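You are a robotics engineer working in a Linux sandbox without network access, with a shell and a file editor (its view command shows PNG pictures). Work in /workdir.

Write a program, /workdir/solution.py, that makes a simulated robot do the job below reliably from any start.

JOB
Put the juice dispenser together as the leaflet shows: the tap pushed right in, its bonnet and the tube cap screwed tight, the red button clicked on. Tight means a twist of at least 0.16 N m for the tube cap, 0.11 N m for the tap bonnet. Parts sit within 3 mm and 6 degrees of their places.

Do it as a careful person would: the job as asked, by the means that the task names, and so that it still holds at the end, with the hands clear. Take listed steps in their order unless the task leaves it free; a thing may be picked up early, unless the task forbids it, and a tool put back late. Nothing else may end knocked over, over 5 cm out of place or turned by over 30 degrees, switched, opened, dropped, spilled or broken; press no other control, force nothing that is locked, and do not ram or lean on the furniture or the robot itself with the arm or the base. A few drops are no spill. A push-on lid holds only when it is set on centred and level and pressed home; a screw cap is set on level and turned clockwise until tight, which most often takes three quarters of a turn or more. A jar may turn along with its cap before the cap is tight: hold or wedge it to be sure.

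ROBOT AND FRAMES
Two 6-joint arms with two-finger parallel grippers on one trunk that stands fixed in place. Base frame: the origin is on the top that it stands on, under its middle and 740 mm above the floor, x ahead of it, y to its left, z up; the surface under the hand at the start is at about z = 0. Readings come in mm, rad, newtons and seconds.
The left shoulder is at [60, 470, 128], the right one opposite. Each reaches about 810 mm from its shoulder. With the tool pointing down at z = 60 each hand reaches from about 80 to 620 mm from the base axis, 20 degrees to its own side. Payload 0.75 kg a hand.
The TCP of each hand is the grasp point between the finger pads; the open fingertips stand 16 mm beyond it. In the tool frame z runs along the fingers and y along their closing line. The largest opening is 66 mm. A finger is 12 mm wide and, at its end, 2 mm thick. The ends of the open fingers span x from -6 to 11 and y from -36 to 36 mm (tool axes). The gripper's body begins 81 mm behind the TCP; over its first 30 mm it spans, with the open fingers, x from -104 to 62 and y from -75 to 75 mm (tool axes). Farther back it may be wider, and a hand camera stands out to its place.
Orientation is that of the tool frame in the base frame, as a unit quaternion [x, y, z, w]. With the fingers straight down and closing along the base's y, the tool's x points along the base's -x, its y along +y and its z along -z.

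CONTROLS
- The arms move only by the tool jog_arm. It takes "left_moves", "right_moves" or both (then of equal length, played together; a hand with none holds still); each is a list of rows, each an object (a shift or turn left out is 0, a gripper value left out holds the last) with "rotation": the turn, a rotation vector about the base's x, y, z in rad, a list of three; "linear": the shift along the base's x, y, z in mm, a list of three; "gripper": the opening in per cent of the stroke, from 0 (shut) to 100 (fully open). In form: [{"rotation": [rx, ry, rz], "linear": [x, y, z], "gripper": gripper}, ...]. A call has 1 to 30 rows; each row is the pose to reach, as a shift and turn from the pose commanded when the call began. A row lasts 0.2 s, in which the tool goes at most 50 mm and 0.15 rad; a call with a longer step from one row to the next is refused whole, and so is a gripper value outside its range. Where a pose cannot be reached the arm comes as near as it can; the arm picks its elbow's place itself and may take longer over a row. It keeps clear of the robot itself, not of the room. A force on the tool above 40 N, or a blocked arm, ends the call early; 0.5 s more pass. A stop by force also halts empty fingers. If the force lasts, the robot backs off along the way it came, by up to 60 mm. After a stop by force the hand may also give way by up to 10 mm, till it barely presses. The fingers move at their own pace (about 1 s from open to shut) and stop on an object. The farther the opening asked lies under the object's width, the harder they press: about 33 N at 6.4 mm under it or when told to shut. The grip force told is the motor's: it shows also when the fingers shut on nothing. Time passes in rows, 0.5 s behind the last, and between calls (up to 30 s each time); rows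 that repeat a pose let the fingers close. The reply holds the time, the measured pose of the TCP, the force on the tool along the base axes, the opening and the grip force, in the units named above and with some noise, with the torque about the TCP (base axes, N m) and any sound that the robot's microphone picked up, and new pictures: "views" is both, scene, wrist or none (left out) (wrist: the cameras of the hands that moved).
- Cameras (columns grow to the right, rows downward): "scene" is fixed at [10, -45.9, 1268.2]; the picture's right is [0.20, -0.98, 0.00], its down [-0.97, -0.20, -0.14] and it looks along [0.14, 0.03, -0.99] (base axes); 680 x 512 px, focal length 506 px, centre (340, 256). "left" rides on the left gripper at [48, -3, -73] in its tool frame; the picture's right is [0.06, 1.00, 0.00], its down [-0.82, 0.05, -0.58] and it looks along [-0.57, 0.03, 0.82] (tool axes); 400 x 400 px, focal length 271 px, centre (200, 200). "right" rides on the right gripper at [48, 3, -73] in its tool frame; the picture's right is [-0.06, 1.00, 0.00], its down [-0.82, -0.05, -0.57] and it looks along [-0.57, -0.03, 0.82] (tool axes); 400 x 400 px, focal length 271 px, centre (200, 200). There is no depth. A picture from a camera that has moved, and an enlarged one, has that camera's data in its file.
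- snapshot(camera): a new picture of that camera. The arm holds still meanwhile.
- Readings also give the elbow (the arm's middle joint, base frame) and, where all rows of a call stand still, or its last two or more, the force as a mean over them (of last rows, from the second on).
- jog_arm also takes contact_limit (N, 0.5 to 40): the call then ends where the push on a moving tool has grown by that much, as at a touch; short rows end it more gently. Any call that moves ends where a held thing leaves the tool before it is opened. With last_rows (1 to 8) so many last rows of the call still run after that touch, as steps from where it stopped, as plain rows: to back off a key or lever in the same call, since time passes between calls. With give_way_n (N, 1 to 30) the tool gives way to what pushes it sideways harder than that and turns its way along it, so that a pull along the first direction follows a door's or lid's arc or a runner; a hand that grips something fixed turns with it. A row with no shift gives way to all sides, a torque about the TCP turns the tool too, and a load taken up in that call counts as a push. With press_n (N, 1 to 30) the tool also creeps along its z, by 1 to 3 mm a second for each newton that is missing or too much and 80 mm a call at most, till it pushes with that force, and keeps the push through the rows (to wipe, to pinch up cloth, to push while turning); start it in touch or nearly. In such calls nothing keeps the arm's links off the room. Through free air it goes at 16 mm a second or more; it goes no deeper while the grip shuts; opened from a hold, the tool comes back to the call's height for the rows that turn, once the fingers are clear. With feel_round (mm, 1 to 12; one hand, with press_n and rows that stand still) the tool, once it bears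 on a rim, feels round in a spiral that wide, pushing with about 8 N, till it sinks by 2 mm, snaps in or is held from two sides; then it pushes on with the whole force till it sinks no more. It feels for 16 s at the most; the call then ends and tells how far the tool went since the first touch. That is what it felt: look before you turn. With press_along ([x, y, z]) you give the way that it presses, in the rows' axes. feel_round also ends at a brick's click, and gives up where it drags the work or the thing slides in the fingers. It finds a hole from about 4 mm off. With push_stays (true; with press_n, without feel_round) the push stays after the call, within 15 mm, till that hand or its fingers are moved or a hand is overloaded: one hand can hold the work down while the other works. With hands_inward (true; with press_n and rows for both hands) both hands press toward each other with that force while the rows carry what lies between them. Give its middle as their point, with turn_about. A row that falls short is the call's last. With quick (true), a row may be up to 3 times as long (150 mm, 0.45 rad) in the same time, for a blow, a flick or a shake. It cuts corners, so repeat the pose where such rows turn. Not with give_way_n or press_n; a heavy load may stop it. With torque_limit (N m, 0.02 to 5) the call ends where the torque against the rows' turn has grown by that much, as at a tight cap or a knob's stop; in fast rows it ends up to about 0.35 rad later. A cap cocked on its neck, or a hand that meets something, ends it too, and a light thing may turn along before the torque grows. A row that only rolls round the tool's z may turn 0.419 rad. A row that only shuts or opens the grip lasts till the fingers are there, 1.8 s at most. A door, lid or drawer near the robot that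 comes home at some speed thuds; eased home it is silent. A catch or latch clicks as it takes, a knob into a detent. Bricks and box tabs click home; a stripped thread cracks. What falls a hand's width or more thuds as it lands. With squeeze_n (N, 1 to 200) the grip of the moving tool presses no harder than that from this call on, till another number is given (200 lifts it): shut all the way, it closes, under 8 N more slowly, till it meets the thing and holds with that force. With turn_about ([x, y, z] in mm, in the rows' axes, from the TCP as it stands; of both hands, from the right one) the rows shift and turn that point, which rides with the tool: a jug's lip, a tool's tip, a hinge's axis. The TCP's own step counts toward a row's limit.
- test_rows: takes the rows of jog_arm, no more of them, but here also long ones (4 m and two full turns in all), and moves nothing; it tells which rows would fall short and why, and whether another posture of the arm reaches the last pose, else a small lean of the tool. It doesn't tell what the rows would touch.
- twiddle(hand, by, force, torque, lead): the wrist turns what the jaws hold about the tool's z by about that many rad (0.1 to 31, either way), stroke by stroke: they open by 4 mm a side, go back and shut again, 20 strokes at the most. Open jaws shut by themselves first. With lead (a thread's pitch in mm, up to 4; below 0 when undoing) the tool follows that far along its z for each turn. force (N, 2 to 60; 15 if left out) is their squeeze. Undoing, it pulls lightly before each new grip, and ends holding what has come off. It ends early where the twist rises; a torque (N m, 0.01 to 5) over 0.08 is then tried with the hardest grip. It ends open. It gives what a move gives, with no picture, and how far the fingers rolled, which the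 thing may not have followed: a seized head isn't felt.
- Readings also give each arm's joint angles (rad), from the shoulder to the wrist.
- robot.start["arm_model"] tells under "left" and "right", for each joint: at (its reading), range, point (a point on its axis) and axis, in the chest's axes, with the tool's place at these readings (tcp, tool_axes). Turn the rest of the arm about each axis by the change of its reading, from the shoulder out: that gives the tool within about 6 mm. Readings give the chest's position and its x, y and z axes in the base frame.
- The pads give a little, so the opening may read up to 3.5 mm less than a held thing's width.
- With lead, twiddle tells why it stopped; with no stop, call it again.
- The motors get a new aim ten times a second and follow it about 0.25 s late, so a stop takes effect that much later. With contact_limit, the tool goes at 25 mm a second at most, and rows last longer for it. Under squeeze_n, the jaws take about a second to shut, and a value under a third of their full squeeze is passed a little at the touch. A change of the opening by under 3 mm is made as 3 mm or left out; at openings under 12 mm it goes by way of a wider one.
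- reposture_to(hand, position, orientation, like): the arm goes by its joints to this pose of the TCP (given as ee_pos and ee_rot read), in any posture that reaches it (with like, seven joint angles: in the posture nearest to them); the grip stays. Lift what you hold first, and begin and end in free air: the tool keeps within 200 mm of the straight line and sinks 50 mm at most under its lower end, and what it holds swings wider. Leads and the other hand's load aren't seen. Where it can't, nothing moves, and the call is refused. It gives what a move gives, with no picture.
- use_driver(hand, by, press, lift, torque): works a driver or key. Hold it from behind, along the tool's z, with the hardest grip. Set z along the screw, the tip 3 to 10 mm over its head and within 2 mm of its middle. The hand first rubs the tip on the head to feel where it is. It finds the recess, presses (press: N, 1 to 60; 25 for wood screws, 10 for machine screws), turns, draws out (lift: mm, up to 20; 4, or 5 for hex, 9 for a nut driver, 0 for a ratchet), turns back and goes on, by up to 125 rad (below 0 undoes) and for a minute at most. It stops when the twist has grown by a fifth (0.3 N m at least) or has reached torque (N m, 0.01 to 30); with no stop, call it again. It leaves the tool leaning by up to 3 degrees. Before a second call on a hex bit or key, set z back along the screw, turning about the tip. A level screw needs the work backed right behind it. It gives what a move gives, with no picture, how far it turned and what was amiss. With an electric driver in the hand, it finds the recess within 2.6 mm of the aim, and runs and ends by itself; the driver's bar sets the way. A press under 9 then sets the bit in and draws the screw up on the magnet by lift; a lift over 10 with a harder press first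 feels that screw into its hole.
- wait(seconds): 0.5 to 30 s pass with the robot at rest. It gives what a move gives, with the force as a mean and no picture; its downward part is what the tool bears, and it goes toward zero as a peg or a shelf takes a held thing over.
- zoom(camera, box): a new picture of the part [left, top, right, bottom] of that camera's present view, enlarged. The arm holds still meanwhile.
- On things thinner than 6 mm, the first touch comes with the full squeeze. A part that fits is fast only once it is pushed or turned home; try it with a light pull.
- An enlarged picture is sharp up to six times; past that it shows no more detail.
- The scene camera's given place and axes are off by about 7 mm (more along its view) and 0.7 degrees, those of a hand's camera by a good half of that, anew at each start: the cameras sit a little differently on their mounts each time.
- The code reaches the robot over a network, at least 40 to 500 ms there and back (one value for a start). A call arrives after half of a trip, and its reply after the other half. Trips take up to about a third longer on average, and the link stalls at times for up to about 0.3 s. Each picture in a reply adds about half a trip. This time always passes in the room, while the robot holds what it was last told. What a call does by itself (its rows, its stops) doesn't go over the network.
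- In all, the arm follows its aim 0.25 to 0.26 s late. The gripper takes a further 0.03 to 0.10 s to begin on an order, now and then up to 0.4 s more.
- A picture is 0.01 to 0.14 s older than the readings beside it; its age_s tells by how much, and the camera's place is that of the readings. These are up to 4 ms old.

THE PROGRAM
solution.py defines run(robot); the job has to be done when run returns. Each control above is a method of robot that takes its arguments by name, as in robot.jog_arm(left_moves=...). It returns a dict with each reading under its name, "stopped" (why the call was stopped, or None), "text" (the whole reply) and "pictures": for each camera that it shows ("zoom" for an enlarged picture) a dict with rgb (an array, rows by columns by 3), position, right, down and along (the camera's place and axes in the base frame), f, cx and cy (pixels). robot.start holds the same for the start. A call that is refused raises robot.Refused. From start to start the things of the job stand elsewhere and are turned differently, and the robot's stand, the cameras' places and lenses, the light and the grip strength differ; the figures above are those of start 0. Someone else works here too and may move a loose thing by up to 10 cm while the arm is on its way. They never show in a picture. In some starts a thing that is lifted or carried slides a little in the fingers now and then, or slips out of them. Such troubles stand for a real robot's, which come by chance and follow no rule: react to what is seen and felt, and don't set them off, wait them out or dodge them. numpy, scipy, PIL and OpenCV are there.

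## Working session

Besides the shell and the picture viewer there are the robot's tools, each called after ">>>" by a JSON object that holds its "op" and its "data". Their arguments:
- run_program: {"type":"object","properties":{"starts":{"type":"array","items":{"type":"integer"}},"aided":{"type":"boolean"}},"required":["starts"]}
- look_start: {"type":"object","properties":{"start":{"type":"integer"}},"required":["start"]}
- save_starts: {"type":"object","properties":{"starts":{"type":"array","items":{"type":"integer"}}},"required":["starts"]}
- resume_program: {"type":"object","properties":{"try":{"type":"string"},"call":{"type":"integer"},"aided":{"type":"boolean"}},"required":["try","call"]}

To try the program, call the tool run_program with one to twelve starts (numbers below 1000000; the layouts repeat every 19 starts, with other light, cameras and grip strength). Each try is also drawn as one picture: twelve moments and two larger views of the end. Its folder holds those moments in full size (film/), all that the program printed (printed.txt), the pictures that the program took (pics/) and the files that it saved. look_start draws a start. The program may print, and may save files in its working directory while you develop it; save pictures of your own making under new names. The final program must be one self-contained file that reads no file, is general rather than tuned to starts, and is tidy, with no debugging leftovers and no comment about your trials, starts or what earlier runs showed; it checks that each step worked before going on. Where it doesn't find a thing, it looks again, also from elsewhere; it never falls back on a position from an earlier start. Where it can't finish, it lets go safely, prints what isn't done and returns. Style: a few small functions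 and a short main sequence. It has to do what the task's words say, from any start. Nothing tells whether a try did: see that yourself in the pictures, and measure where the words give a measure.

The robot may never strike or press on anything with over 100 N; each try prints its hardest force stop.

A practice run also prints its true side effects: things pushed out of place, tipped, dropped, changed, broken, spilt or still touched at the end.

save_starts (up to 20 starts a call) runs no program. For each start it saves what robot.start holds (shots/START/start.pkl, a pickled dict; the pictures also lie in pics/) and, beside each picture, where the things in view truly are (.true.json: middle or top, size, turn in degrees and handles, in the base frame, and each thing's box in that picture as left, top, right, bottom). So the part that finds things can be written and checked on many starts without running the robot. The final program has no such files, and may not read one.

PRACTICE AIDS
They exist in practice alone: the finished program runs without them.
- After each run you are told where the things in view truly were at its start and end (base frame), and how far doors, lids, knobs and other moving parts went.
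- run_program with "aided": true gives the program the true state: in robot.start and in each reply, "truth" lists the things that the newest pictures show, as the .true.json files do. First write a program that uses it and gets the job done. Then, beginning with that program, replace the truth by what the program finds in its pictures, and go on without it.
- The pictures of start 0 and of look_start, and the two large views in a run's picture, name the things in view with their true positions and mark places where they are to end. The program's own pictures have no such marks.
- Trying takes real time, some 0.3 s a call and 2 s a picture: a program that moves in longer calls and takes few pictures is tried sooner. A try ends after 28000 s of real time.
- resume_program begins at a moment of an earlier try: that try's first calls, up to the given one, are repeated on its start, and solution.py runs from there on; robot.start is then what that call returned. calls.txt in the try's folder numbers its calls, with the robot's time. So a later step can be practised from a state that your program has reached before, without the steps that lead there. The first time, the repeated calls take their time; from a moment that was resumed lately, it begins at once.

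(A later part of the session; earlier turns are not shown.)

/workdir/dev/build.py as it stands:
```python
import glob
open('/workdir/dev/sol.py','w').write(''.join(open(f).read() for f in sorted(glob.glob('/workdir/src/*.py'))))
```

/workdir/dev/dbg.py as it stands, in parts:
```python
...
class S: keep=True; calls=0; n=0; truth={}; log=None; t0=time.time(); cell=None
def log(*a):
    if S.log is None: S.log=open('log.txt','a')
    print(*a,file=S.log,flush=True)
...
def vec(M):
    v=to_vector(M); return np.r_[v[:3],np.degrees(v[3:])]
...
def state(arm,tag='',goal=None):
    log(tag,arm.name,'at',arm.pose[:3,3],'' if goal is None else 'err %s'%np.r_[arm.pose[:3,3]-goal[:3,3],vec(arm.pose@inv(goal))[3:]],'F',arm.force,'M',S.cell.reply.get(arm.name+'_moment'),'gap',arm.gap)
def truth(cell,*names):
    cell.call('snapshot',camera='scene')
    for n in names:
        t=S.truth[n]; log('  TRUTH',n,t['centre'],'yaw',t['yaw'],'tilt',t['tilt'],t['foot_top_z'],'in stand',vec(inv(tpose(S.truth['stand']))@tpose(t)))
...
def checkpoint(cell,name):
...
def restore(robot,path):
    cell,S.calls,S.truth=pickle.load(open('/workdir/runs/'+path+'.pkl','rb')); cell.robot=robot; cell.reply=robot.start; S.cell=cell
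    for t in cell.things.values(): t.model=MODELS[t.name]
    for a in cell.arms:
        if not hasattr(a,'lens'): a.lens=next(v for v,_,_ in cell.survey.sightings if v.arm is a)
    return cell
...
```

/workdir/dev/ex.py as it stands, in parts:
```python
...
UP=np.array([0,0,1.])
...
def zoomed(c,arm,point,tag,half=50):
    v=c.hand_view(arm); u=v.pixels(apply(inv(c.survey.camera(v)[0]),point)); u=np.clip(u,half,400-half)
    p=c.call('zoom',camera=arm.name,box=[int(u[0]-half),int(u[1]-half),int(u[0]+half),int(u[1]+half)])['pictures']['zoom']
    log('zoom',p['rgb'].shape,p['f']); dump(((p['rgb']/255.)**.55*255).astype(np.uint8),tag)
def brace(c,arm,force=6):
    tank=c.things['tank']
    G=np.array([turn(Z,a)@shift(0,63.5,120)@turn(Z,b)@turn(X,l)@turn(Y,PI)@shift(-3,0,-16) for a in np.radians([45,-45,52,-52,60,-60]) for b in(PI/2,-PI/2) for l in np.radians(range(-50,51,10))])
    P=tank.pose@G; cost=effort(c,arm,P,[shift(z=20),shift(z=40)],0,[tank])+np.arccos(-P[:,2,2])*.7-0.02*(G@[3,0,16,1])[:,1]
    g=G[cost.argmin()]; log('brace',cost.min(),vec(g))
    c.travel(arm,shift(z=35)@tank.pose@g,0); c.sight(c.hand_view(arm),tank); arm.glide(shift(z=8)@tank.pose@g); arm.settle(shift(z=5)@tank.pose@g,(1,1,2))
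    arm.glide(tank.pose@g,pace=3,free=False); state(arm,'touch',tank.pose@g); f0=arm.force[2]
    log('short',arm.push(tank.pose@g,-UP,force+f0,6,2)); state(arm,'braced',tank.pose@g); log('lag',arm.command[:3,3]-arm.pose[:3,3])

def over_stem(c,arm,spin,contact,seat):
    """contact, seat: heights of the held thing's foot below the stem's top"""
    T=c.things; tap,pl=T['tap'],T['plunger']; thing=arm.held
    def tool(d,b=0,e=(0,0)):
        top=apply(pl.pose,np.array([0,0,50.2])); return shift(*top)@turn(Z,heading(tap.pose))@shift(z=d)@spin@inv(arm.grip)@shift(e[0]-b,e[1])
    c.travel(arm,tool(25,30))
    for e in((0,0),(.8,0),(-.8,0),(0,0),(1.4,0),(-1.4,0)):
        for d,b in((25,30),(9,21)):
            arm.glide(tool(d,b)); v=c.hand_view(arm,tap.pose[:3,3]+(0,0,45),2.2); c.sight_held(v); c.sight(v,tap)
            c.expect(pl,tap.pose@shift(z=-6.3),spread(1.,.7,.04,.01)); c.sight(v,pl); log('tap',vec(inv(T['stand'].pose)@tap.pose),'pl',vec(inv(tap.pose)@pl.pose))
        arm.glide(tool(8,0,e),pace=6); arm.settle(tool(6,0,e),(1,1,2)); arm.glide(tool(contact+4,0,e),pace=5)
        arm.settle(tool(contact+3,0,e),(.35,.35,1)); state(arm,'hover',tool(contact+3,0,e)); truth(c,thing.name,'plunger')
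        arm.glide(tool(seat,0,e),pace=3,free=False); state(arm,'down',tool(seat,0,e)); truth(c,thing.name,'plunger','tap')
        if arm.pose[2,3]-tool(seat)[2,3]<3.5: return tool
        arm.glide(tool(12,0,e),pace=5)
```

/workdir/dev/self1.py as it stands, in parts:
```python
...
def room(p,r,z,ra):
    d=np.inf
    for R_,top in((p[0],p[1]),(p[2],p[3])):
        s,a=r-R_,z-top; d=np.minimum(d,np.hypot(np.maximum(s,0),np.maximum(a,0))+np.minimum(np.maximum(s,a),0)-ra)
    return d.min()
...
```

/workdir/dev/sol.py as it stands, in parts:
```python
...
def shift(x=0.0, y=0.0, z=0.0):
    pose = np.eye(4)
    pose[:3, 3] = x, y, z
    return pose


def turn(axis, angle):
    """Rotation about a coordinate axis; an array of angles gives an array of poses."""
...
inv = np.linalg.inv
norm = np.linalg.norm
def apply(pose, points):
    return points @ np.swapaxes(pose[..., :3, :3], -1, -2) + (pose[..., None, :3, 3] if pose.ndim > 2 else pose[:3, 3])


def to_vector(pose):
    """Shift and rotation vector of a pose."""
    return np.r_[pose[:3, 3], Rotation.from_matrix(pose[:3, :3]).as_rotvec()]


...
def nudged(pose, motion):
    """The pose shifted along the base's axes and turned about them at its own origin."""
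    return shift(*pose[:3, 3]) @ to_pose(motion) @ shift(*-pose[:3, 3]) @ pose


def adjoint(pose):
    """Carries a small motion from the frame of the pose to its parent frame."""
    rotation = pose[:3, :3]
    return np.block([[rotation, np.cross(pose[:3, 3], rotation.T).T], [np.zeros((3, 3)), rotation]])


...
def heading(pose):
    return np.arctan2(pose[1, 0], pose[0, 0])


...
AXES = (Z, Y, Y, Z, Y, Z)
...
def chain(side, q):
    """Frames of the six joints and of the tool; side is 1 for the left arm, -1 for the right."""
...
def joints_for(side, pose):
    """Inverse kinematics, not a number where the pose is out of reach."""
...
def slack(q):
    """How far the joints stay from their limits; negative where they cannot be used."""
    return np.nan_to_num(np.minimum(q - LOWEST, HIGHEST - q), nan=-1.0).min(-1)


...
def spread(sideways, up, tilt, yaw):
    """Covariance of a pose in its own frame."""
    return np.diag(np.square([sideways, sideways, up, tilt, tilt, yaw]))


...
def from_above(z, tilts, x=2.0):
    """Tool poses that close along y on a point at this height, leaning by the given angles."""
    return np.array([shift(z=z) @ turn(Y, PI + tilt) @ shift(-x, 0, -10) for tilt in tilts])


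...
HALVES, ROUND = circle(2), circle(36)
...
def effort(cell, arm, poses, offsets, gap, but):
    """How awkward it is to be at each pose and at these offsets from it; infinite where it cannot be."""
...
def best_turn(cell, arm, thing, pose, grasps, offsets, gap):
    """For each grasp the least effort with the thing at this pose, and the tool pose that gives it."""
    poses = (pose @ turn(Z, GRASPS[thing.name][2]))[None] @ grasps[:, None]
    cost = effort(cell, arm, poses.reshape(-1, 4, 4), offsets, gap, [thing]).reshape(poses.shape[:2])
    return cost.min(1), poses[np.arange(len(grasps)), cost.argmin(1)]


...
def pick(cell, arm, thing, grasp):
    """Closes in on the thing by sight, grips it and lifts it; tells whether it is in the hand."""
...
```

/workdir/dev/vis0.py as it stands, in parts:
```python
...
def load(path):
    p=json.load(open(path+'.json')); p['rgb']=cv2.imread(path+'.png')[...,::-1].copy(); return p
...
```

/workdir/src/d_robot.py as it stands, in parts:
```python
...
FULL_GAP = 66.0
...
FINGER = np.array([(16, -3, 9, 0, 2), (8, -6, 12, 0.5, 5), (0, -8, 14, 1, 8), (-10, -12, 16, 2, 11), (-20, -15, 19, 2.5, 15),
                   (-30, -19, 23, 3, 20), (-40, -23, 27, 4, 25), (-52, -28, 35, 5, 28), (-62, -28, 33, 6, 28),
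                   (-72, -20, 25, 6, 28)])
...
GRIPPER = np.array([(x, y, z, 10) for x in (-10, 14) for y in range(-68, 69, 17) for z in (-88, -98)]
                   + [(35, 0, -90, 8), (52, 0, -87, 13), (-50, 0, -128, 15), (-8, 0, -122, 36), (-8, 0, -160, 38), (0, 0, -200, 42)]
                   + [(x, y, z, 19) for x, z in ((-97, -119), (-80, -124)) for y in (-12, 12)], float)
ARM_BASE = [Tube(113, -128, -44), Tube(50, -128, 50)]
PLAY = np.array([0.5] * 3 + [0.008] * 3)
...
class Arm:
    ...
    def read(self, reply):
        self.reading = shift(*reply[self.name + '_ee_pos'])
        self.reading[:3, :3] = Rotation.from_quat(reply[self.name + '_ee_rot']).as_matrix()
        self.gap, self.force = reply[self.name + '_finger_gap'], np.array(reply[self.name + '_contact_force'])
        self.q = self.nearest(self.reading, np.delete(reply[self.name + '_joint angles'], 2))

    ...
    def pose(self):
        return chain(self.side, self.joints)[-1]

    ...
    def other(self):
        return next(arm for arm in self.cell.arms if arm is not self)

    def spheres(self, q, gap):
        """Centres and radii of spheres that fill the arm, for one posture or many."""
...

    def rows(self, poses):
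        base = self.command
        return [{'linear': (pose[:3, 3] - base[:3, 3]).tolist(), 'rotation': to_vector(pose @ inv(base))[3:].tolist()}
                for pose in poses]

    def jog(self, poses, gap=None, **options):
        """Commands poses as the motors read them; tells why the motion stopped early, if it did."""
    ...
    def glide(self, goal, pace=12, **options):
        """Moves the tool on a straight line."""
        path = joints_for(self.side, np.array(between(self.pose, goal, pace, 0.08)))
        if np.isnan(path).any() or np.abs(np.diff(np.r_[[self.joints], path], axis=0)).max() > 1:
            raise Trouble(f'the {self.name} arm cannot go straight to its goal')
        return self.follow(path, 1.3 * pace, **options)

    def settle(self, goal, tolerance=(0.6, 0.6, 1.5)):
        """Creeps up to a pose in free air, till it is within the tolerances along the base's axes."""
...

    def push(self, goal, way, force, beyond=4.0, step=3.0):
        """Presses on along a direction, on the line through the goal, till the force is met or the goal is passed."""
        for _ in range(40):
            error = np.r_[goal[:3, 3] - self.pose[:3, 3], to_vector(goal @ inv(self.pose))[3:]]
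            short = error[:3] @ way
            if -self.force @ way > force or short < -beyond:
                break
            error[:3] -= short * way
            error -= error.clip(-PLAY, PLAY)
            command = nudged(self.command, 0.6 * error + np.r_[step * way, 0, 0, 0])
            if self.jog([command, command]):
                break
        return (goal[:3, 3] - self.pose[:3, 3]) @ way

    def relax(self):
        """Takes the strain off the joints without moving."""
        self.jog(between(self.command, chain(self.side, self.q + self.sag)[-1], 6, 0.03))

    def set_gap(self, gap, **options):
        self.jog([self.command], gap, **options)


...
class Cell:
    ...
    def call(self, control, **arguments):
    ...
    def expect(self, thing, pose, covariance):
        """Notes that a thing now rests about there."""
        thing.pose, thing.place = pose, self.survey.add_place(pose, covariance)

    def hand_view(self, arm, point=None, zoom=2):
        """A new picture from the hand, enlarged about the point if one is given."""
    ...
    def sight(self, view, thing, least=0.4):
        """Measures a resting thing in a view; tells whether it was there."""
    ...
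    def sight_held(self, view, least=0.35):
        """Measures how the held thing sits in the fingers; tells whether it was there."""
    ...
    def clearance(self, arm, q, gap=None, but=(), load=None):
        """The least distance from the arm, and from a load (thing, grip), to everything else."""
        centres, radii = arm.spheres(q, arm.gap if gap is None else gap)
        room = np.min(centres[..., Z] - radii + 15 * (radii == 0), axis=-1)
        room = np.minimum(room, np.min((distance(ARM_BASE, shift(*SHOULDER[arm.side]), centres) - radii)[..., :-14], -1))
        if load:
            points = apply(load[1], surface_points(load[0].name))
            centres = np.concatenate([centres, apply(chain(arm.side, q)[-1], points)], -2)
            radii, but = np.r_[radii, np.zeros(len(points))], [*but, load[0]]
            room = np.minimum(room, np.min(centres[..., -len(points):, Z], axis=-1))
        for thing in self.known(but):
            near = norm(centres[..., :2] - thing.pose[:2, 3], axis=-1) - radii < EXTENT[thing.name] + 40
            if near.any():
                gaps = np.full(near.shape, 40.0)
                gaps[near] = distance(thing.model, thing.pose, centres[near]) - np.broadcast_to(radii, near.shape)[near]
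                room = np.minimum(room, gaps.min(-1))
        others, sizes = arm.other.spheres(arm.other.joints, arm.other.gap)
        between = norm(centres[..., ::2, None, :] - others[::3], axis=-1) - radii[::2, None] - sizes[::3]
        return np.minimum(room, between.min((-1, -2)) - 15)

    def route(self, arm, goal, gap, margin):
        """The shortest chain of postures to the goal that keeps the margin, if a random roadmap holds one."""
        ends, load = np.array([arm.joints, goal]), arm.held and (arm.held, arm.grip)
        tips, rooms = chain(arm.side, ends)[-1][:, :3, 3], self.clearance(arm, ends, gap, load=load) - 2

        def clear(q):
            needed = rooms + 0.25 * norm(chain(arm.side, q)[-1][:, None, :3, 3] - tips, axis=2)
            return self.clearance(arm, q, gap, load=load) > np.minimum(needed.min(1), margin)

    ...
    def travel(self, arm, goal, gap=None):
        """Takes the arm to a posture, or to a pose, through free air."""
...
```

>>> {"op": "resume_program", "data": {"try": "runs/010_start16", "call": 29, "aided": true}}

```text
start 16: the program ran to its end; ended at 170 s after 54 calls; force stops 13, the hardest at 62 N; side effects: none; picture: runs/041_start16/film.png
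truly, at the start (base frame, mm): dispenser stand middle [215.0, -18.0, 74.0], turned -103.0 degrees; drip pan middle [481.0, 12.0, 8.0], turned -77.0 degrees; drip grid middle [195.0, 154.0, 11.0], turned 150.0 degrees; cooling block middle [174.0, 347.0, 11.0], turned -171.0 degrees; juice tank middle [375.0, 314.0, 60.0], turned -27.0 degrees; tap body middle [367.0, -488.0, 12.0], turned 29.0 degrees; valve plunger middle [135.0, -342.0, 35.0], turned -112.0 degrees; ice tube middle [467.0, -103.0, 60.0], turned -118.0 degrees; tank lid middle [360.0, -320.0, 24.0], turned -101.0 degrees; tap bonnet middle [168.0, -184.0, 8.0], turned 80.0 degrees; tap button middle [185.0, -425.0, 8.0], turned -87.0 degrees; tube cap middle [336.0, -194.0, 8.0], turned -1.0 degrees; tap holder middle [167.0, -317.0, 14.0], turned -112.0 degrees; leaflet middle [565.0, -388.0, 133.0], turned -90.0 degrees
truly, at the end (base frame, mm): dispenser stand middle [215.0, -18.0, 74.0], turned -103.0 degrees; drip pan middle [481.0, 12.0, 8.0], turned -77.0 degrees; drip grid middle [195.0, 154.0, 11.0], turned 150.0 degrees; cooling block middle [174.0, 347.0, 11.0], turned -171.0 degrees; juice tank middle [375.0, 314.0, 60.0], turned -27.0 degrees; tap body middle [367.0, -488.0, 12.0], turned 29.0 degrees; valve plunger middle [135.0, -342.0, 35.0], turned -112.0 degrees; ice tube middle [467.0, -103.0, 60.0], turned -118.0 degrees; tank lid middle [360.0, -320.0, 24.0], turned -101.0 degrees; tap bonnet middle [168.0, -184.0, 8.0], turned 80.0 degrees; tap button middle [185.0, -425.0, 8.0], turned -87.0 degrees; tube cap middle [336.0, -194.0, 8.0], turned -1.0 degrees; tap holder middle [167.0, -317.0, 14.0], turned -112.0 degrees; leaflet middle [565.0, -388.0, 133.0], turned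 -90.0 degrees
```

```bash
cd /workdir/dev; python3 - <<'E'
from dbg import *
np.set_printoptions(precision=2)
for blk in pickle.load(open('/workdir/runs/041_start16/dyn.pkl','rb')):
    T=[];D=[]
    for side,q,qc,F,M,ja in blk:
        fr=chain(side,q); J=np.zeros((6,6))
        for j,ax in enumerate(AXES):
            w=fr[j][:3,ax]*(-side if ax==Z else 1); J[:,j]=np.r_[np.cross(w,fr[-1][:3,3]-fr[j][:3,3])/1000,w]
        T.append(-J.T@np.r_[F,M]); D.append(qc-q)
    T,D=np.array(T),np.array(D)
    for j in range(6):
        p=np.polyfit(D[:,j],T[:,j],1); print(j,'K %.1f Nm/rad off %.2f Nm (%.2f deg) rms %.3f range %.2f'%(p[0],p[1],np.degrees(-p[1]/p[0]),np.std(T[:,j]-np.polyval(p,D[:,j])),np.ptp(T[:,j])))
E
```

```text
0 K 56.1 Nm/rad off -0.18 Nm (0.18 deg) rms 0.221 range 1.56
1 K 68.8 Nm/rad off 2.75 Nm (-2.29 deg) rms 1.085 range 4.86
2 K 224.5 Nm/rad off 8.06 Nm (-2.06 deg) rms 0.931 range 7.52
3 K 33.2 Nm/rad off 0.20 Nm (-0.34 deg) rms 0.111 range 0.65
4 K 142.5 Nm/rad off -2.10 Nm (0.85 deg) rms 1.204 range 6.47
5 K 6.5 Nm/rad off -0.05 Nm (0.44 deg) rms 0.038 range 0.25
0 K 49.3 Nm/rad off -0.05 Nm (0.06 deg) rms 0.333 range 2.86
1 K 12.1 Nm/rad off 6.32 Nm (-30.01 deg) rms 2.929 range 11.34
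2 K 53.0 Nm/rad off 0.60 Nm (-0.65 deg) rms 1.845 range 7.69
3 K 23.6 Nm/rad off -0.24 Nm (0.59 deg) rms 0.340 range 1.93
4 K -38.4 Nm/rad off -5.09 Nm (-7.60 deg) rms 1.656 range 6.11
5 K 0.4 Nm/rad off 0.00 Nm (-0.50 deg) rms 0.039 range 0.15
```

```bash
cd /workdir/dev; grep -n STOP ../runs/041_start16/log.txt | cut -c1-110 | head -5; python3 - <<'E'
from dbg import *
np.set_printoptions(precision=2)
for blk in pickle.load(open('/workdir/runs/041_start16/dyn.pkl','rb'))[:1]:
    for side,q,qc,F,M,ja in blk:
        fr=chain(side,q); J=np.zeros((6,6))
        for j,ax in enumerate(AXES):
            w=fr[j][:3,ax]*(-side if ax==Z else 1); J[:,j]=np.r_[np.cross(w,fr[-1][:3,3]-fr[j][:3,3])/1000,w]
        print(np.degrees(qc-q),-J.T@np.r_[F,M],np.array(F),np.array(M),fr[-1][:3,3])
E
```

```text
1:  #59 t=135 jog_arm {} STOP: stopped in row 3 (right hand): the force on the tool passed its limit at 56 N (
2:  #60 t=137 jog_arm {} STOP: stopped in row 3 (right hand): the force on the tool passed its limit at 47 N (
3:  #61 t=138 jog_arm {} STOP: None | stops so far: 2, the hardest at 56 N
4:  #62 t=140 jog_arm {} STOP: None | stops so far: 2, the hardest at 56 N
5:  #63 t=141 jog_arm {} STOP: stopped in row 2 (right hand): the force on the tool passed its limit at 48 N (
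[ 0.11  3.09 -2.11 -0.18 -1.01  0.  ] [ 0.35  7.62 -1.11  0.21 -4.2  -0.03] [-12.5   13.92  21.92] [0.34 0.17 0.03] [380.6 138.6  14.3]
[-0.16  2.59 -1.87 -0.89  0.45  0.13] [-0.41  4.69 -0.05 -0.29 -1.9  -0.09] [-7.61  6.33 12.23] [-0.17 -0.05  0.09] [380.8 138.1  14.6]
[ 0.1   2.74 -2.55 -0.14 -0.39  0.3 ] [ 0.15  5.91 -1.49  0.18 -3.79  0.04] [-11.37  12.35  17.51] [ 0.29  0.15 -0.04] [383.  136.2  14.4]
[ 0.37  2.52 -1.06 -0.36 -0.05  0.5 ] [-0.01  7.54  3.94 -0.04 -0.4   0.01] [-0.58  0.59 16.94] [ 0.11  0.23 -0.01] [382.9 135.8  14.2]
[ 0.    2.15 -1.81 -0.36  0.84  0.2 ] [-0.21  2.86 -0.04 -0.13 -1.08 -0.01] [-4.67  4.2   7.19] [-0.21 -0.1   0.  ] [383.6 134.7  14.5]
[-0.08  2.66 -1.46 -0.45 -0.35  0.1 ] [-0.47  7.72  2.66 -0.1  -1.49 -0.04] [-4.6   3.16 18.56] [0.24 0.19 0.05] [383.4 134.9  14.4]
[-0.35  1.45 -0.51 -0.57  0.6   0.01] [-0.61  4.95  5.16 -0.25  1.58 -0.05] [ 4.99 -7.22  8.86] [0.08 0.14 0.05] [383.  135.4  14.2]
[ 0.16  2.77 -1.94 -0.62  0.5   0.69] [-0.01  5.03  0.61 -0.09 -1.56  0.03] [-5.6   5.87 12.58] [-0.19  0.07 -0.03] [383.2 135.   14.7]
[ 0.18  1.83 -1.   -0.34  1.32  0.07] [-0.14  4.7   5.97 -0.02  2.27  0.01] [ 8.08 -8.76  7.48] [ 0.08  0.08 -0.01] [381.2 137.9  13.9]
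[ 0.63  3.   -2.47 -0.39  0.7   0.91] [ 0.51  5.51  0.12  0.1  -2.15  0.02] [-6.63  8.51 14.46] [-0.14  0.1  -0.02] [381.5 137.   14.6]
[ 0.4   2.94 -1.83 -0.09 -0.45  1.33] [ 0.4   6.67 -0.36  0.24 -3.04  0.15] [-9.32 11.34 18.14] [-0.01  0.1  -0.15] [381.7 137.2  14.6]
[-0.02  2.24 -1.06 -0.55  1.09  0.47] [-0.31  6.2   5.42 -0.17  1.21 -0.04] [ 4.27 -5.5  12.19] [0.12 0.19 0.04] [381.  138.1  14. ]
[-0.15  2.32 -1.4  -0.99  1.06  0.32] [-0.54  4.1   1.92 -0.41 -0.17 -0.05] [-2.13  0.36  8.92] [-0.27  0.03  0.05] [381.3 138.   14.1]
[-0.19  2.64 -2.36 -0.89  0.1   0.3 ] [-0.52  4.69 -1.55 -0.32 -3.05 -0.05] [-11.37   9.96  13.76] [-0.07  0.04  0.05] [382.6 137.1  14.4]
[ 0.11  2.18 -1.32 -0.9   0.89  0.57] [-0.47  5.95  4.27 -0.18  0.45  0.01] [ 1.78 -3.33 12.55] [0.08 0.32 0.01] [382.2 136.9  14.7]
[-0.86  3.01 -1.85 -0.62  0.55  0.39] [-1.05  6.51  0.79 -0.41 -2.07 -0.02] [-8.96  5.93 16.3 ] [-0.11 -0.09  0.02] [382.8 136.9  14.5]
[ 0.14  1.54 -0.47 -0.69  0.82  0.36] [-0.36  4.94  5.83 -0.15  2.05 -0.07] [ 7.05 -8.65  8.3 ] [0.05 0.18 0.08] [381.6 138.2  14.6]
[-0.73  2.57 -1.42 -0.39 -0.17  0.87] [-0.91  6.65  1.13 -0.32 -1.92  0.08] [-7.83  5.48 16.72] [-0.06  0.08 -0.08] [381.7 138.3  14.6]
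[ 0.4   1.94 -0.92 -0.29  0.79  0.03] [0.35 5.61 4.76 0.15 0.96 0.03] [ 4.68 -3.65 11.22] [ 0.15  0.19 -0.03] [381.2 138.6  14. ]
[-0.23  2.58 -2.55 -0.28  0.71  0.01] [ 0.08  3.84 -0.9   0.07 -2.15 -0.01] [-7.63  8.09 10.83] [-0.03 -0.11  0.01] [381.6 138.3  14.2]
[ 0.39  1.96 -1.43 -0.44  0.2   0.56] [ 0.24  5.94  2.78  0.05 -0.68  0.01] [-0.66  1.39 13.97] [0.16 0.35 0.01] [381.6 137.8  14.4]
[-0.16  3.12 -2.31 -0.1  -0.45 -0.01] [ 0.03  7.22 -1.36  0.06 -4.05 -0.04] [-13.46  13.86  20.5 ] [0.14 0.01 0.04] [383.4 136.1  14.3]
[-0.31  2.8  -1.95 -0.41  0.32  0.08] [-0.28  6.21  0.22 -0.13 -2.34 -0.04] [-8.81  8.11 16.05] [-0.08 -0.08  0.04] [383.5 136.2  14.3]
[-0.07  2.65 -2.11 -0.88 -0.19  0.13] [-0.33  6.23 -1.14 -0.25 -3.43 -0.1 ] [-12.37  11.42  17.34] [-0.08 -0.02  0.1 ] [383.9 136.   14.4]
```

```bash
cd /workdir; python3 - <<'E'
p='/workdir/src/d_robot.py'; s=open(p).read()
s=s.replace("(52, 0, -87, 13)","(53, 0, -90, 17)")
old=s[s.index("        others, sizes = arm.other.spheres"):s.index("    def route(")]
new='''        return np.minimum(room, arm.room_beside(q, arm.other.joints))

'''
s=s.replace(old,new)
s=s.replace("    def rows(self, poses):",'''    def room_beside(self, q, other_q):
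        """The room between this arm and the other one, less the margin that the robot insists on."""
        (own, radii), (others, sizes) = self.spheres(q, FULL_GAP), self.other.spheres(other_q, self.other.gap)
        gaps = norm(own[..., COARSE, None, :] - others[..., None, COARSE, :], axis=-1) - radii[COARSE, None] - sizes[COARSE]
        return gaps.min((-1, -2)) - 15

    def rows(self, poses):''')
s=s.replace("ARM_BASE = ","COARSE = np.r_[0:8 * len(FINGER):7, -len(GRIPPER) - 14:0]\nARM_BASE = ")
old=s[s.index("    def push(self"):s.index("    def relax(")]
new='''    def push(self, goal, way, force, beyond=4.0, step=3.0, give=0.0):
        """Presses on along a direction till the force is met or the goal is passed; tells how far short it ended.

        The tool keeps to the line through the goal, or gives way sideways by so many mm a newton.
        """
        for _ in range(40):
            error = np.r_[goal[:3, 3] - self.pose[:3, 3], to_vector(goal @ inv(self.pose))[3:]]
            short, pressure = error[:3] @ way, -self.force @ way
            if pressure > force or short < -beyond:
                break
            error[:3] -= short * way
            error = 0.6 * (error - error.clip(-PLAY, PLAY))
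            if give:
                error[:3] = give * (self.force + pressure * way)
            command = nudged(self.command, error + np.r_[step * way, 0, 0, 0])
            if self.jog([command, command]):
                break
        return (goal[:3, 3] - self.pose[:3, 3]) @ way

'''
s=s.replace(old,new)
open(p,'w').write(s)
p='/workdir/dev/ex.py'; s=open(p).read()
s=s.replace("def brace(c,arm,force=6):","def brace(c,arm,force=6,busy=None):")
s=s.replace("    g=G[cost.argmin()]; log('brace'","""    if busy is not None:
        ok=np.isfinite(cost); room=np.min([arm.room_beside(joints_for(arm.side,P[ok]),q) for q in busy],0)
        cost[ok]+=np.where(room>0,.05*np.maximum(40-room,0),np.inf); log('room',room[cost[ok].argmin()])
    g=G[cost.argmin()]; log('brace'""")
s=s.replace("force+f0,6,2)","force+f0,6,1.5,.4)")
open(p,'w').write(s)
E
cd dev; python3 build.py; cd ..; cat > solution.py <<'E'
import sys; sys.path.insert(0,'/workdir/dev')
from ex import *
def run(robot):
    c=restore(robot,'027_start16/plunger'); T=c.things; st=T['stand']; tap=T['tap']; tank=T['tank']; L,R=c.arms; pl=T['plunger']; bo=T['bonnet']
    R.glide(shift(z=30)@R.pose)
    swing=adjoint(shift(y=121.5))
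    tapcov=swing@spread(1.5,.5,.003,.05)@swing.T+spread(1,.7,.015,.01)
    c.expect(tap,st.pose@shift(0,-121.5,155),tapcov)
    c.expect(pl,tap.pose@shift(z=-6.3),spread(1.5,1,.03,.01))
    G=from_above(9,[0],0)
    cost,P=best_turn(c,R,bo,bo.pose,G,[shift(z=60)],55); g=inv(bo.pose)@P[0]
    log(pick(c,R,bo,g)); log('grip',vec(R.grip@g))
    W=tap.pose@shift(z=10)@turn(Z,ROUND)@G[0]; q=joints_for(-1,W)
    log('slack',slack(q).round(2)); log('room',c.clearance(R,q,42,[tap,pl,bo]).round())
    busy=joints_for(-1,np.array([tap.pose@shift(z=z)@turn(Z,ROUND[k])@G[0]@shift(-b) for k,z,b in((12,70,30),(12,50,20),(14,10,0),(11,10,0),(8,10,0))]))
    brace(c,L,10,busy); truth(c,'tank','tap')
    spin=turn(Z,ROUND[12])@G[0]@inv(g)
    tool=over_stem(c,R,spin,-13,-20.5)
    checkpoint(c,'bothrough')
    goal=shift(*tap.pose[:3,3])@shift(z=20)@shift(*-bo.pose[:3,3])@R.pose
    log('short',R.push(goal,-UP,R.force[2]+5,12,2)); state(R,'pushed',goal); truth(c,'bonnet','plunger','tap','tank')
    log(S.truth['bonnet'])
    zoomed(c,R,apply(bo.pose,np.array([0,0,0.])),'bonnet',70)
    checkpoint(c,'boset')
E
```

```text
(no output)
```

>>> {"op": "resume_program", "data": {"try": "runs/027_start16", "call": 342, "aided": true}}

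```text
start 16: the program ran to its end; ended at 679 s after 85 calls; force stops 0; side effects: jd bonnet is still touched; jd tank is still touched; picture: runs/042_start16/film.png
truly, at the start (base frame, mm): dispenser stand middle [215.0, -18.0, 74.0], turned -103.0 degrees; drip pan middle [481.0, 12.0, 8.0], turned -77.0 degrees; drip grid middle [195.0, 154.0, 11.0], turned 150.0 degrees; cooling block middle [174.0, 347.0, 11.0], turned -171.0 degrees; juice tank middle [375.0, 314.0, 60.0], turned -27.0 degrees; tap body middle [367.0, -488.0, 12.0], turned 29.0 degrees; valve plunger middle [135.0, -342.0, 35.0], turned -112.0 degrees; ice tube middle [467.0, -103.0, 60.0], turned -118.0 degrees; tank lid middle [360.0, -320.0, 24.0], turned -101.0 degrees; tap bonnet middle [168.0, -184.0, 8.0], turned 80.0 degrees; tap button middle [185.0, -425.0, 8.0], turned -87.0 degrees; tube cap middle [336.0, -194.0, 8.0], turned -1.0 degrees; tap holder middle [167.0, -317.0, 14.0], turned -112.0 degrees; leaflet middle [565.0, -388.0, 133.0], turned -90.0 degrees
truly, at the end (base frame, mm): dispenser stand middle [215.0, -19.0, 74.0], turned -103.0 degrees; drip pan middle [141.0, 0.0, 14.0], turned -103.0 degrees; drip grid middle [141.0, -1.0, 21.0], turned 77.0 degrees; cooling block middle [259.0, -29.0, 123.0], turned -103.0 degrees; juice tank middle [230.0, -14.0, 208.0], turned -105.0 degrees; tap body middle [161.0, -3.0, 137.0], turned -106.0 degrees; ice tube middle [467.0, -103.0, 60.0], turned -118.0 degrees; tank lid middle [360.0, -320.0, 24.0], turned -101.0 degrees; tap bonnet middle [135.0, 3.0, 172.0], turned -1.0 degrees; tube cap middle [336.0, -194.0, 8.0], turned -1.0 degrees; tap holder middle [167.0, -316.0, 14.0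], turned -112.0 degrees
checkpoint bothrough 414
checkpoint boset 427
```

```bash
cd /workdir; cat runs/042_start16/log.txt | cut -c1-190
```

```text
  fit 0 right bonnet score 0.57 n 91 surprise 0.6 moved [ 0.6 -4.7  0.1 -0.  -0.   0. ] vs truth [-0.6 -2.6  0.1 -0.  -0.   0. ]
  fit 1 right bonnet score 0.54 n 108 surprise 0.3 moved [ 0.2  0.   0.1 -0.  -0.1 -0. ] vs truth [-0.5 -2.5  0.1 -0.  -0.1 -0. ]
  fit 2 right bonnet score 0.59 n 85 surprise 1.1 moved [ 0.2 -0.8  0.3  0.7  0.1 -0. ] vs truth [-0.9 -2.6  0.4  0.7  0.2  0.2]
True
grip [-0.2 -1.   0.7 -0.6 -0.3 -0.2]
slack [-0.1 -0.1  0.1  0.3  0.5  0.5  0.5  0.5  0.5  0.5  0.5  0.5  0.5  0.5  0.5  0.5  0.5  0.5  0.5  0.5  0.5  0.5  0.5  0.5  0.5  0.5  0.5  0.5  0.5  0.5  0.5  0.5  0.5  0.4  0.2  0. ]
room [  7.   6.   3.   1.  -0.  -4.  -4.  -3.  -7.  -6.  -1.   2.   7.   7.   3.   1.   3.   6.   7.   6.   1.  -1.  -1.  -0.  -3.  -4.  -8. -11.  -7.  -3.   2.   1.  -1.  -1.   2.   6.]
room -29.663521273895466
brace inf [ -55.7   38.4  130.3 -121.9   50.5  -23.5]
  fit 3 left tank score 0.44 n 70 surprise 0.5 moved [ 0.1  0.4  0.2 -0.   0.   0. ] vs truth [1.8 1.6 0.5 0.1 0.4 0.7]
touch left at [309.3  13.7 267.9] err [-0.9  0.   1.7  0.1 -0.1 -0.1] F [ 2.5 -6.5  1.9] M [0.15, 0.13, 0.03] gap 0.0
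short 0.04964066425202418
braced left at [312.7  12.  266.2] err [ 2.5 -1.7  0.  -0.7 -0.8  0.2] F [-0.4  1.  12.1] M [0.03, 0.13, 0.03] gap 0.0
lag [ 6.3 -7.9 -1.4]
  TRUTH tank [249.0, -27.0, 195.0] yaw -103.0 tilt 0 [135.0, 256.0] in stand [  0.1   1.9 135.    0.    0.    0. ]
  TRUTH tap [162.0, -7.0, 151.0] yaw -103.0 tilt 1 [122.0, 180.0] in stand [   0.2 -120.6  155.3    0.     0.     0. ]
  fit 4 right bonnet score 0.45 n 111 surprise 0.5 moved [-0.1  0.2  0.1 -0.5 -0.1 -0. ] vs truth [ 3.5 -2.5  0.4 -0.2 -0.1 -1.5]
  fit 5 right tap score 0.34 n 287 surprise 3.1 moved [-1.7  3.3 -0.1  1.5  0.1  1.5] vs truth [  1.6   3.7 -15.4   1.8   0.5   1.2]
  fit 6 right plunger score 0.38 n 71 surprise 2.4 moved [-0.7  1.6  0.1 -1.1  4.6  0. ] vs truth [ -0.7   3.9 -17.2  -4.4   3.4  87.7]
tap [  -0.  -121.5  155.    -0.    -0.    -0. ] pl [ 0.  -0.  -6.3 -0.  -0.  -0. ]
  fit 7 right bonnet score 0.46 n 119 surprise 1.6 moved [-0.4 -0.5  0.3 -1.9  3.9  0. ] vs truth [ 3.  -2.3  0.1 -1.6  4.  -0.6]
  fit 8 right tap score 0.38 n 260 surprise 2.3 moved [-1.1  4.4  0.3  0.3  0.3 -0.3] vs truth [  1.    5.6 -12.    0.6   0.6  -0.6]
  fit 9 right plunger score 0.38 n 72 surprise 1.8 moved [ 0.3  1.5  0.3 -2.9 -1.   0. ] vs truth [ -2.2   2.5 -14.1  -1.5  -2.4  87.7]
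tap [  -0.  -121.5  155.    -0.    -0.    -0. ] pl [ 0.  -0.  -6.3 -0.  -0.  -0. ]
hover right at [146.1  -2.7 208.8] err [ 5.5  0.4  1.7  0.3 -0.2 -1.2] F [0.8 8.9 2.7] M [-0.16, 0.1, 0.04] gap 31.0
  TRUTH bonnet [144.0, 0.0, 199.0] yaw -2.0 tilt 20 [185.0, 214.0] in stand [  -2.5 -117.8  191.     0.     0.   101. ]
  TRUTH plunger [139.0, 4.0, 173.0] yaw 165.0 tilt 1 [148.0, 198.0] in stand [  -5.3 -123.5  148.    -0.    -0.   -92. ]
down right at [135.5  -4.4 190.9] err [-5.2 -1.4 -5.7 -0.9  0.7 -1. ] F [-0.2  6.7  6.5] M [-0.08, -0.33, 0.01] gap 31.0
  TRUTH bonnet [133.0, -2.0, 181.0] yaw -2.0 tilt 19 [167.0, 196.0] in stand [   1.9 -128.   173.     0.     0.   101. ]
  TRUTH plunger [134.0, 3.0, 160.0] yaw 166.0 tilt 11 [134.0, 186.0] in stand [  -3.2 -128.2  135.    -0.    -0.   -91. ]
  TRUTH tap [160.0, -3.0, 142.0] yaw -105.0 tilt 11 [107.0, 176.0] in stand [  -4.  -123.5  146.3    0.     0.    -2. ]
CHECKPOINT bothrough call 414
short -11.962278087892884
pushed right at [137.3   0.3 181.3] err [ -3.9   2.8 -12.    0.7   0.3   0.9] F [-6.4  5.  14.8] M [0.14, -0.91, -0.02] gap 31.0
  TRUTH bonnet [135.0, 3.0, 172.0] yaw -1.0 tilt 19 [157.0, 186.0] in stand [  -3.4 -127.2  164.     0.     0.   102. ]
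  TRUTH plunger [135.0, 6.0, 150.0] yaw 167.0 tilt 17 [124.0, 176.0] in stand [  -6.4 -127.9  125.    -0.    -0.   -90. ]
  TRUTH tap [161.0, -3.0, 137.0] yaw -106.0 tilt 22 [97.0, 176.0] in stand [  -4.6 -122.5  141.3    0.     0.    -3. ]
  TRUTH tank [230.0, -14.0, 208.0] yaw -105.0 tilt 20 [120.0, 296.0] in stand [ -7.9 -19.5 148.    0.    0.   -2. ]
{'name': 'tap bonnet', 'centre': [135.0, 3.0, 172.0], 'size': [33.0, 33.0, 16.0], 'yaw': -1.0, 'tilt': 19, 'foot_top_z': [157.0, 186.0]}
zoom (400, 400, 3) 774.2
CHECKPOINT boset call 427
```

```bash
cd /workdir; python3 - <<'E'
import cv2,glob,numpy as np
fs=sorted(glob.glob('runs/042_start16/film/*')); print([f.split('/')[-1] for f in fs])
print(open('runs/042_start16/calls.txt').read().split('\n')[372:392])
ims=[cv2.imread(f) for f in fs]; print(ims[0].shape)
a=[cv2.resize(cv2.imread(f),(480,480)) for f in (glob.glob('runs/042_start16/fit/003*')[0],glob.glob('runs/042_start16/fit/005*')[0],glob.glob('runs/042_start16/fit/008*')[0])]
cv2.imwrite('pics/a.png',np.hstack(a))
E
```

```text
['00_560s.png', '01_590s.png', '02_590s.png', '03_621s.png', '04_624s.png', '05_657s.png', '06_657s.png', '07_661s.png', '08_664s.png', '09_677s.png', '10_677s.png', '11_679s.png']
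['373 611.1 s jog_arm', '374 612.4 s jog_arm', '375 613.7 s jog_arm', '376 614.9 s jog_arm', '377 616.1 s jog_arm', '378 617.4 s jog_arm', '379 618.6 s jog_arm', '380 620.0 s jog_arm', '381 621.3 s jog_arm', '382 622.5 s jog_arm', '383 623.9 s jog_arm', '384 624.2 s snapshot', '385 630.2 s jog_arm', '386 631.5 s jog_arm', '387 631.9 s zoom', '388 634.0 s jog_arm', '389 634.3 s zoom', '390 636.8 s jog_arm', '391 637.9 s jog_arm', '392 639.0 s jog_arm']
(400, 640, 3)
```

View /workdir/runs/042_start16/film.png

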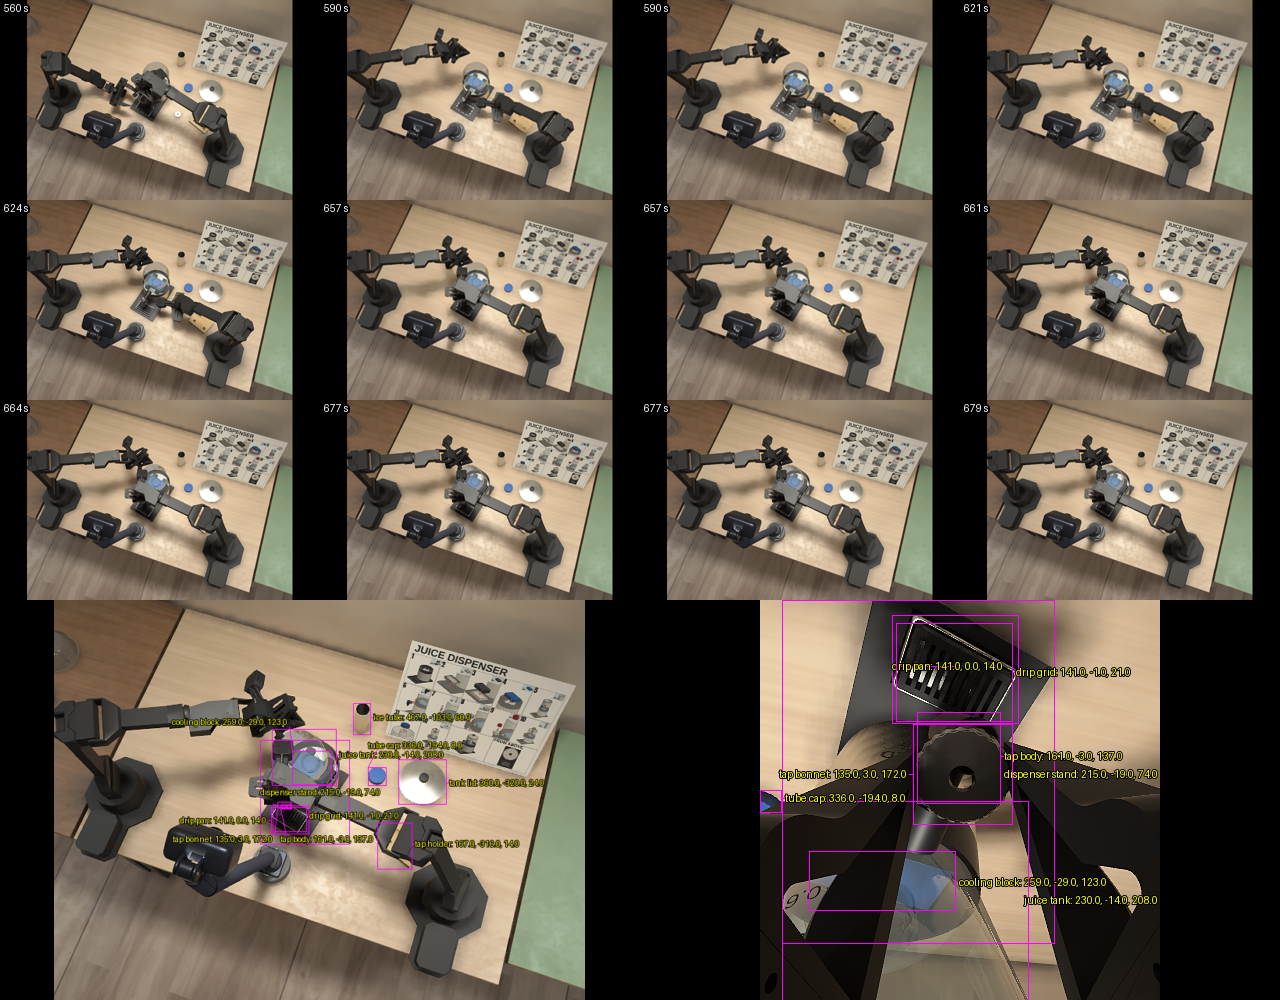

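```bash
cd /workdir; python3 - <<'E'
p='/workdir/dev/ex.py'; s=open(p).read()
a=s.index("def brace("); b=s.index("def over_stem")
s=s[:a]+'''def brace(c,arm,force=6,busy=None):
    tank=c.things['tank']
    G=np.array([turn(Z,a)@shift(0,63.5,120)@turn(Z,b)@turn(X,PI/2+.36)@turn(Z,roll)@shift(x,0,8) for a in np.radians([45,-45,55,-55]) for b in np.radians(range(-50,51,10)) for roll,x in((PI/2,11.3),(-PI/2,-15.7))])
    P=tank.pose@G; cost=effort(c,arm,shift(z=14)@P,[shift(z=25)],0,[])+np.tile(np.repeat(np.abs(np.radians(range(-50,51,10))),2),4)*.5
    ok=np.isfinite(cost); room=np.min([arm.room_beside(joints_for(arm.side,P[ok]),q) for q in busy],0)
    cost[ok]+=np.where(room>0,.05*np.maximum(40-room,0),np.inf); log('room',room[cost[ok].argmin()],ok.sum())
    g=G[cost.argmin()]; log('brace',cost.min(),cost.argmin(),vec(g)); assert np.isfinite(cost.min())
    c.travel(arm,shift(z=35)@tank.pose@g,0); arm.glide(shift(z=14)@tank.pose@g); arm.settle(shift(z=12)@tank.pose@g,(2,2,2))
    arm.glide(shift(z=6)@tank.pose@g,pace=3); state(arm,'near',tank.pose@g); f0=arm.force[2]
    log('short',arm.push(tank.pose@g,-UP,force+f0,10,2)); state(arm,'braced',tank.pose@g); log('lag',arm.command[:3,3]-arm.pose[:3,3]); return g
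'''+s[b:]
s=s.replace("arm.glide(tool(d,b)); v=c.hand_view(arm,tap.pose[:3,3]+(0,0,45),2.2); c.sight_held(v); c.sight(v,tap)","arm.glide(tool(d,b)); v=c.hand_view(arm,tap.pose[:3,3]+(0,0,45),2.2); c.sight_held(v); state(arm.other,'brace'); assert c.sight(v,tap)")
open(p,'w').write(s)
E
```

```text
(no output)
```

>>> {"op": "resume_program", "data": {"try": "runs/027_start16", "call": 342, "aided": true}}

```text
start 16: the program ran to its end; ended at 649 s after 58 calls; force stops 0; side effects: jd bonnet is still touched; jd tank is still touched; picture: runs/043_start16/film.png
truly, at the start (base frame, mm): dispenser stand middle [215.0, -18.0, 74.0], turned -103.0 degrees; drip pan middle [481.0, 12.0, 8.0], turned -77.0 degrees; drip grid middle [195.0, 154.0, 11.0], turned 150.0 degrees; cooling block middle [174.0, 347.0, 11.0], turned -171.0 degrees; juice tank middle [375.0, 314.0, 60.0], turned -27.0 degrees; tap body middle [367.0, -488.0, 12.0], turned 29.0 degrees; valve plunger middle [135.0, -342.0, 35.0], turned -112.0 degrees; ice tube middle [467.0, -103.0, 60.0], turned -118.0 degrees; tank lid middle [360.0, -320.0, 24.0], turned -101.0 degrees; tap bonnet middle [168.0, -184.0, 8.0], turned 80.0 degrees; tap button middle [185.0, -425.0, 8.0], turned -87.0 degrees; tube cap middle [336.0, -194.0, 8.0], turned -1.0 degrees; tap holder middle [167.0, -317.0, 14.0], turned -112.0 degrees; leaflet middle [565.0, -388.0, 133.0], turned -90.0 degrees
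truly, at the end (base frame, mm): dispenser stand middle [215.0, -19.0, 74.0], turned -103.0 degrees; drip pan middle [141.0, 0.0, 14.0], turned -103.0 degrees; drip grid middle [141.0, -1.0, 21.0], turned 77.0 degrees; cooling block middle [259.0, -29.0, 123.0], turned -103.0 degrees; juice tank middle [248.0, -27.0, 195.0], turned -102.0 degrees; tap body middle [161.0, -8.0, 151.0], turned -102.0 degrees; valve plunger middle [139.0, -4.0, 173.0], turned 171.0 degrees; ice tube middle [467.0, -103.0, 60.0], turned -118.0 degrees; tank lid middle [360.0, -320.0, 24.0], turned -101.0 degrees; tap bonnet middle [139.0, -4.0, 180.0], turned 1.0 degrees; tube cap middle [336.0, -194.0, 8.0], turned -1.0 degrees; tap holder middle [167.0, -316.0, 14.0], turned -112.0 degrees
checkpoint bothrough 393
checkpoint boset 400
```

```bash
cd /workdir; cat runs/043_start16/log.txt | cut -c1-190 | tail -n +8
```

```text
room 16.520837120144954 24
brace 1.5403034804777058 13 [-34.2  37.4 131.9  33.6 106.7 -23.3]
near left at [304.6  -7.3 273.9] err [-0.  -0.2  6.3 -0.   0.1 -0.2] F [ 7.1 -6.1  1.8] M [0.05, 0.07, -0.2] gap 0.0
short -2.745108685184789
braced left at [304.6  -6.7 264.9] err [ 0.   0.3 -2.7 -0.9  0.3  0.6] F [ 5.5 -4.  12. ] M [0.13, 0.03, -0.07] gap 0.0
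lag [-2.1 -8.4  1.8]
  TRUTH tank [248.0, -27.0, 195.0] yaw -102.0 tilt 0 [135.0, 255.0] in stand [  0.2   1.  135.    0.    0.    1. ]
  TRUTH tap [162.0, -8.0, 150.0] yaw -102.0 tilt 1 [122.0, 179.0] in stand [   1.6 -120.4  154.3    0.     0.     1. ]
  fit 3 right bonnet score 0.46 n 106 surprise 0.3 moved [-0.  -0.3  0.  -0.3  0.5  0. ] vs truth [ 3.1 -3.1  0.5 -0.5  0.7 -3.5]
brace left at [304.5  -6.7 264.9]  F [ 5.5 -4.1 11.5] M None gap 0.0
  fit 4 right tap score 0.58 n 321 surprise 1.6 moved [ 1.8  2.4  0.1  0.9 -0.3  1.1] vs truth [ 1.4  4.1 -0.2  1.2  0.  -0.2]
  fit 5 right plunger score 0.73 n 72 surprise 0.7 moved [ 0.6 -0.6  0.1 -0.2  0.  -0. ] vs truth [-4.7  2.4 -0.1  0.8  0.8 86.8]
tap [   1.8 -119.3  155.1    0.9   -0.3    1.1] pl [ 0.5 -0.5 -6.3 -0.2  0.  -0. ]
  fit 6 right bonnet score 0.48 n 131 surprise 1.0 moved [-0.3  0.3  0.1 -0.9  2.3  0. ] vs truth [ 3.3 -2.8  0.5 -1.2  2.4 -3.9]
brace left at [304.4  -6.6 264.8]  F [ 6.  -3.6 12.3] M None gap 0.0
  fit 7 right tap score 0.65 n 277 surprise 0.9 moved [-0.2  0.3  0.1  0.  -0.1 -0.2] vs truth [ 1.1  3.9 -0.2  1.1 -0.1 -0.5]
  fit 8 right plunger score 0.62 n 76 surprise 0.7 moved [ 0.8 -0.4  0.1  0.5 -0.1 -0. ] vs truth [-5.1  2.2 -0.1  1.4  1.1 86.5]
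tap [   1.5 -119.2  155.1    0.8   -0.4    0.8] pl [ 0.7 -0.3 -6.2  0.5 -0.1 -0. ]
hover right at [141.   -5.6 208.3] err [ 0.4 -0.   1.5  0.2  0.1 -0. ] F [-0.9 -5.5 -3.9] M [0.17, -0.08, 0.0] gap 31.0
  TRUTH bonnet [139.0, -3.0, 197.0] yaw 1.0 tilt 2 [189.0, 206.0] in stand [   1.5 -122.   189.     0.     0.   104. ]
  TRUTH plunger [139.0, -3.0, 173.0] yaw 171.0 tilt 1 [148.0, 198.0] in stand [   1.5 -122.   148.     0.     0.   -86. ]
down right at [140.9  -5.9 196.6] err [ 0.2 -0.3  0.4 -0.2 -0.   0. ] F [1.2 6.3 2.5] M [-0.18, 0.07, 0.01] gap 31.0
  TRUTH bonnet [139.0, -4.0, 186.0] yaw 1.0 tilt 2 [177.0, 194.0] in stand [   2.5 -121.7  178.     0.     0.   104. ]
  TRUTH plunger [139.0, -3.0, 173.0] yaw 171.0 tilt 1 [148.0, 198.0] in stand [   1.5 -122.   148.     0.     0.   -86. ]
  TRUTH tap [162.0, -8.0, 150.0] yaw -102.0 tilt 1 [122.0, 179.0] in stand [   1.6 -120.4  154.3    0.     0.     1. ]
CHECKPOINT bothrough call 393
short -1.6650006840859248
pushed right at [141.   -5.9 191.1] err [-1.4 -0.6 -1.7  0.4 -0.1  0.1] F [1.5 8.8 7.7] M [-0.31, 0.05, -0.03] gap 31.0
  TRUTH bonnet [139.0, -4.0, 180.0] yaw 1.0 tilt 1 [172.0, 189.0] in stand [   2.5 -121.7  172.     0.     0.   104. ]
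  TRUTH plunger [139.0, -4.0, 173.0] yaw 171.0 tilt 1 [148.0, 198.0] in stand [   2.5 -121.7  148.     0.     0.   -86. ]
  TRUTH tap [161.0, -8.0, 151.0] yaw -102.0 tilt 1 [122.0, 179.0] in stand [   1.8 -121.4  155.3    0.     0.     1. ]
  TRUTH tank [248.0, -27.0, 195.0] yaw -102.0 tilt 0 [135.0, 255.0] in stand [  0.2   1.  135.    0.    0.    1. ]
{'name': 'tap bonnet', 'centre': [139.0, -4.0, 180.0], 'size': [33.0, 33.0, 16.0], 'yaw': 1.0, 'tilt': 1, 'foot_top_z': [172.0, 189.0]}
zoom (400, 400, 3) 774.2
CHECKPOINT boset call 400
```

```bash
cd /workdir; cat > solution.py <<'E'
import sys; sys.path.insert(0,'/workdir/dev')
from ex import *
def tr(c):
    c.call('snapshot',camera='right'); t=S.truth; return 'bonnet %s yaw %s tilt %s | tap %s yaw %s tilt %s'%(t['bonnet']['centre'],t['bonnet']['yaw'],t['bonnet']['tilt'],t['tap']['centre'],t['tap']['yaw'],t['tap']['tilt'])
def run(robot):
    c=restore(robot,'043_start16/boset'); T=c.things; st=T['stand']; tap=T['tap']; tank=T['tank']; L,R=c.arms; pl=T['plunger']; bo=T['bonnet']
    goal=R.pose
    for k in range(3):
        R.jog([nudged(R.command,np.r_[0,0,-2,0,0,0])]*2); state(R,'lower')
    log(tr(c))
    for stroke in range(7):
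        for k in range(4):
            R.jog([nudged(R.command,np.r_[0,0,-.08,0,0,-.25])]*2); log('%d %d'%(stroke,k),R.pose[:3,3],'yaw %.1f lag %.1f'%(np.degrees(heading(R.pose)),vec(R.command@inv(R.reading))[5]),'F',R.force,'M',c.reply['right_moment'],tr(c) if k%2 else '')
            if abs(c.reply['right_moment'][2])>.3: checkpoint(c,'tight'); return
        R.relax(); R.set_gap(39); state(R,'open'); log(tr(c))
        P=turn(Z,0)@nudged(R.pose,np.r_[0,0,0,0,0,1.]); P[2,3]=goal[2,3]; R.glide(P); R.settle(P,(1,1,1)); R.set_gap(0); state(R,'regrip')
        R.jog([nudged(R.command,np.r_[0,0,-3,0,0,0])]*2); state(R,'lower')
    checkpoint(c,'tight')
E
```

```text
(no output)
```

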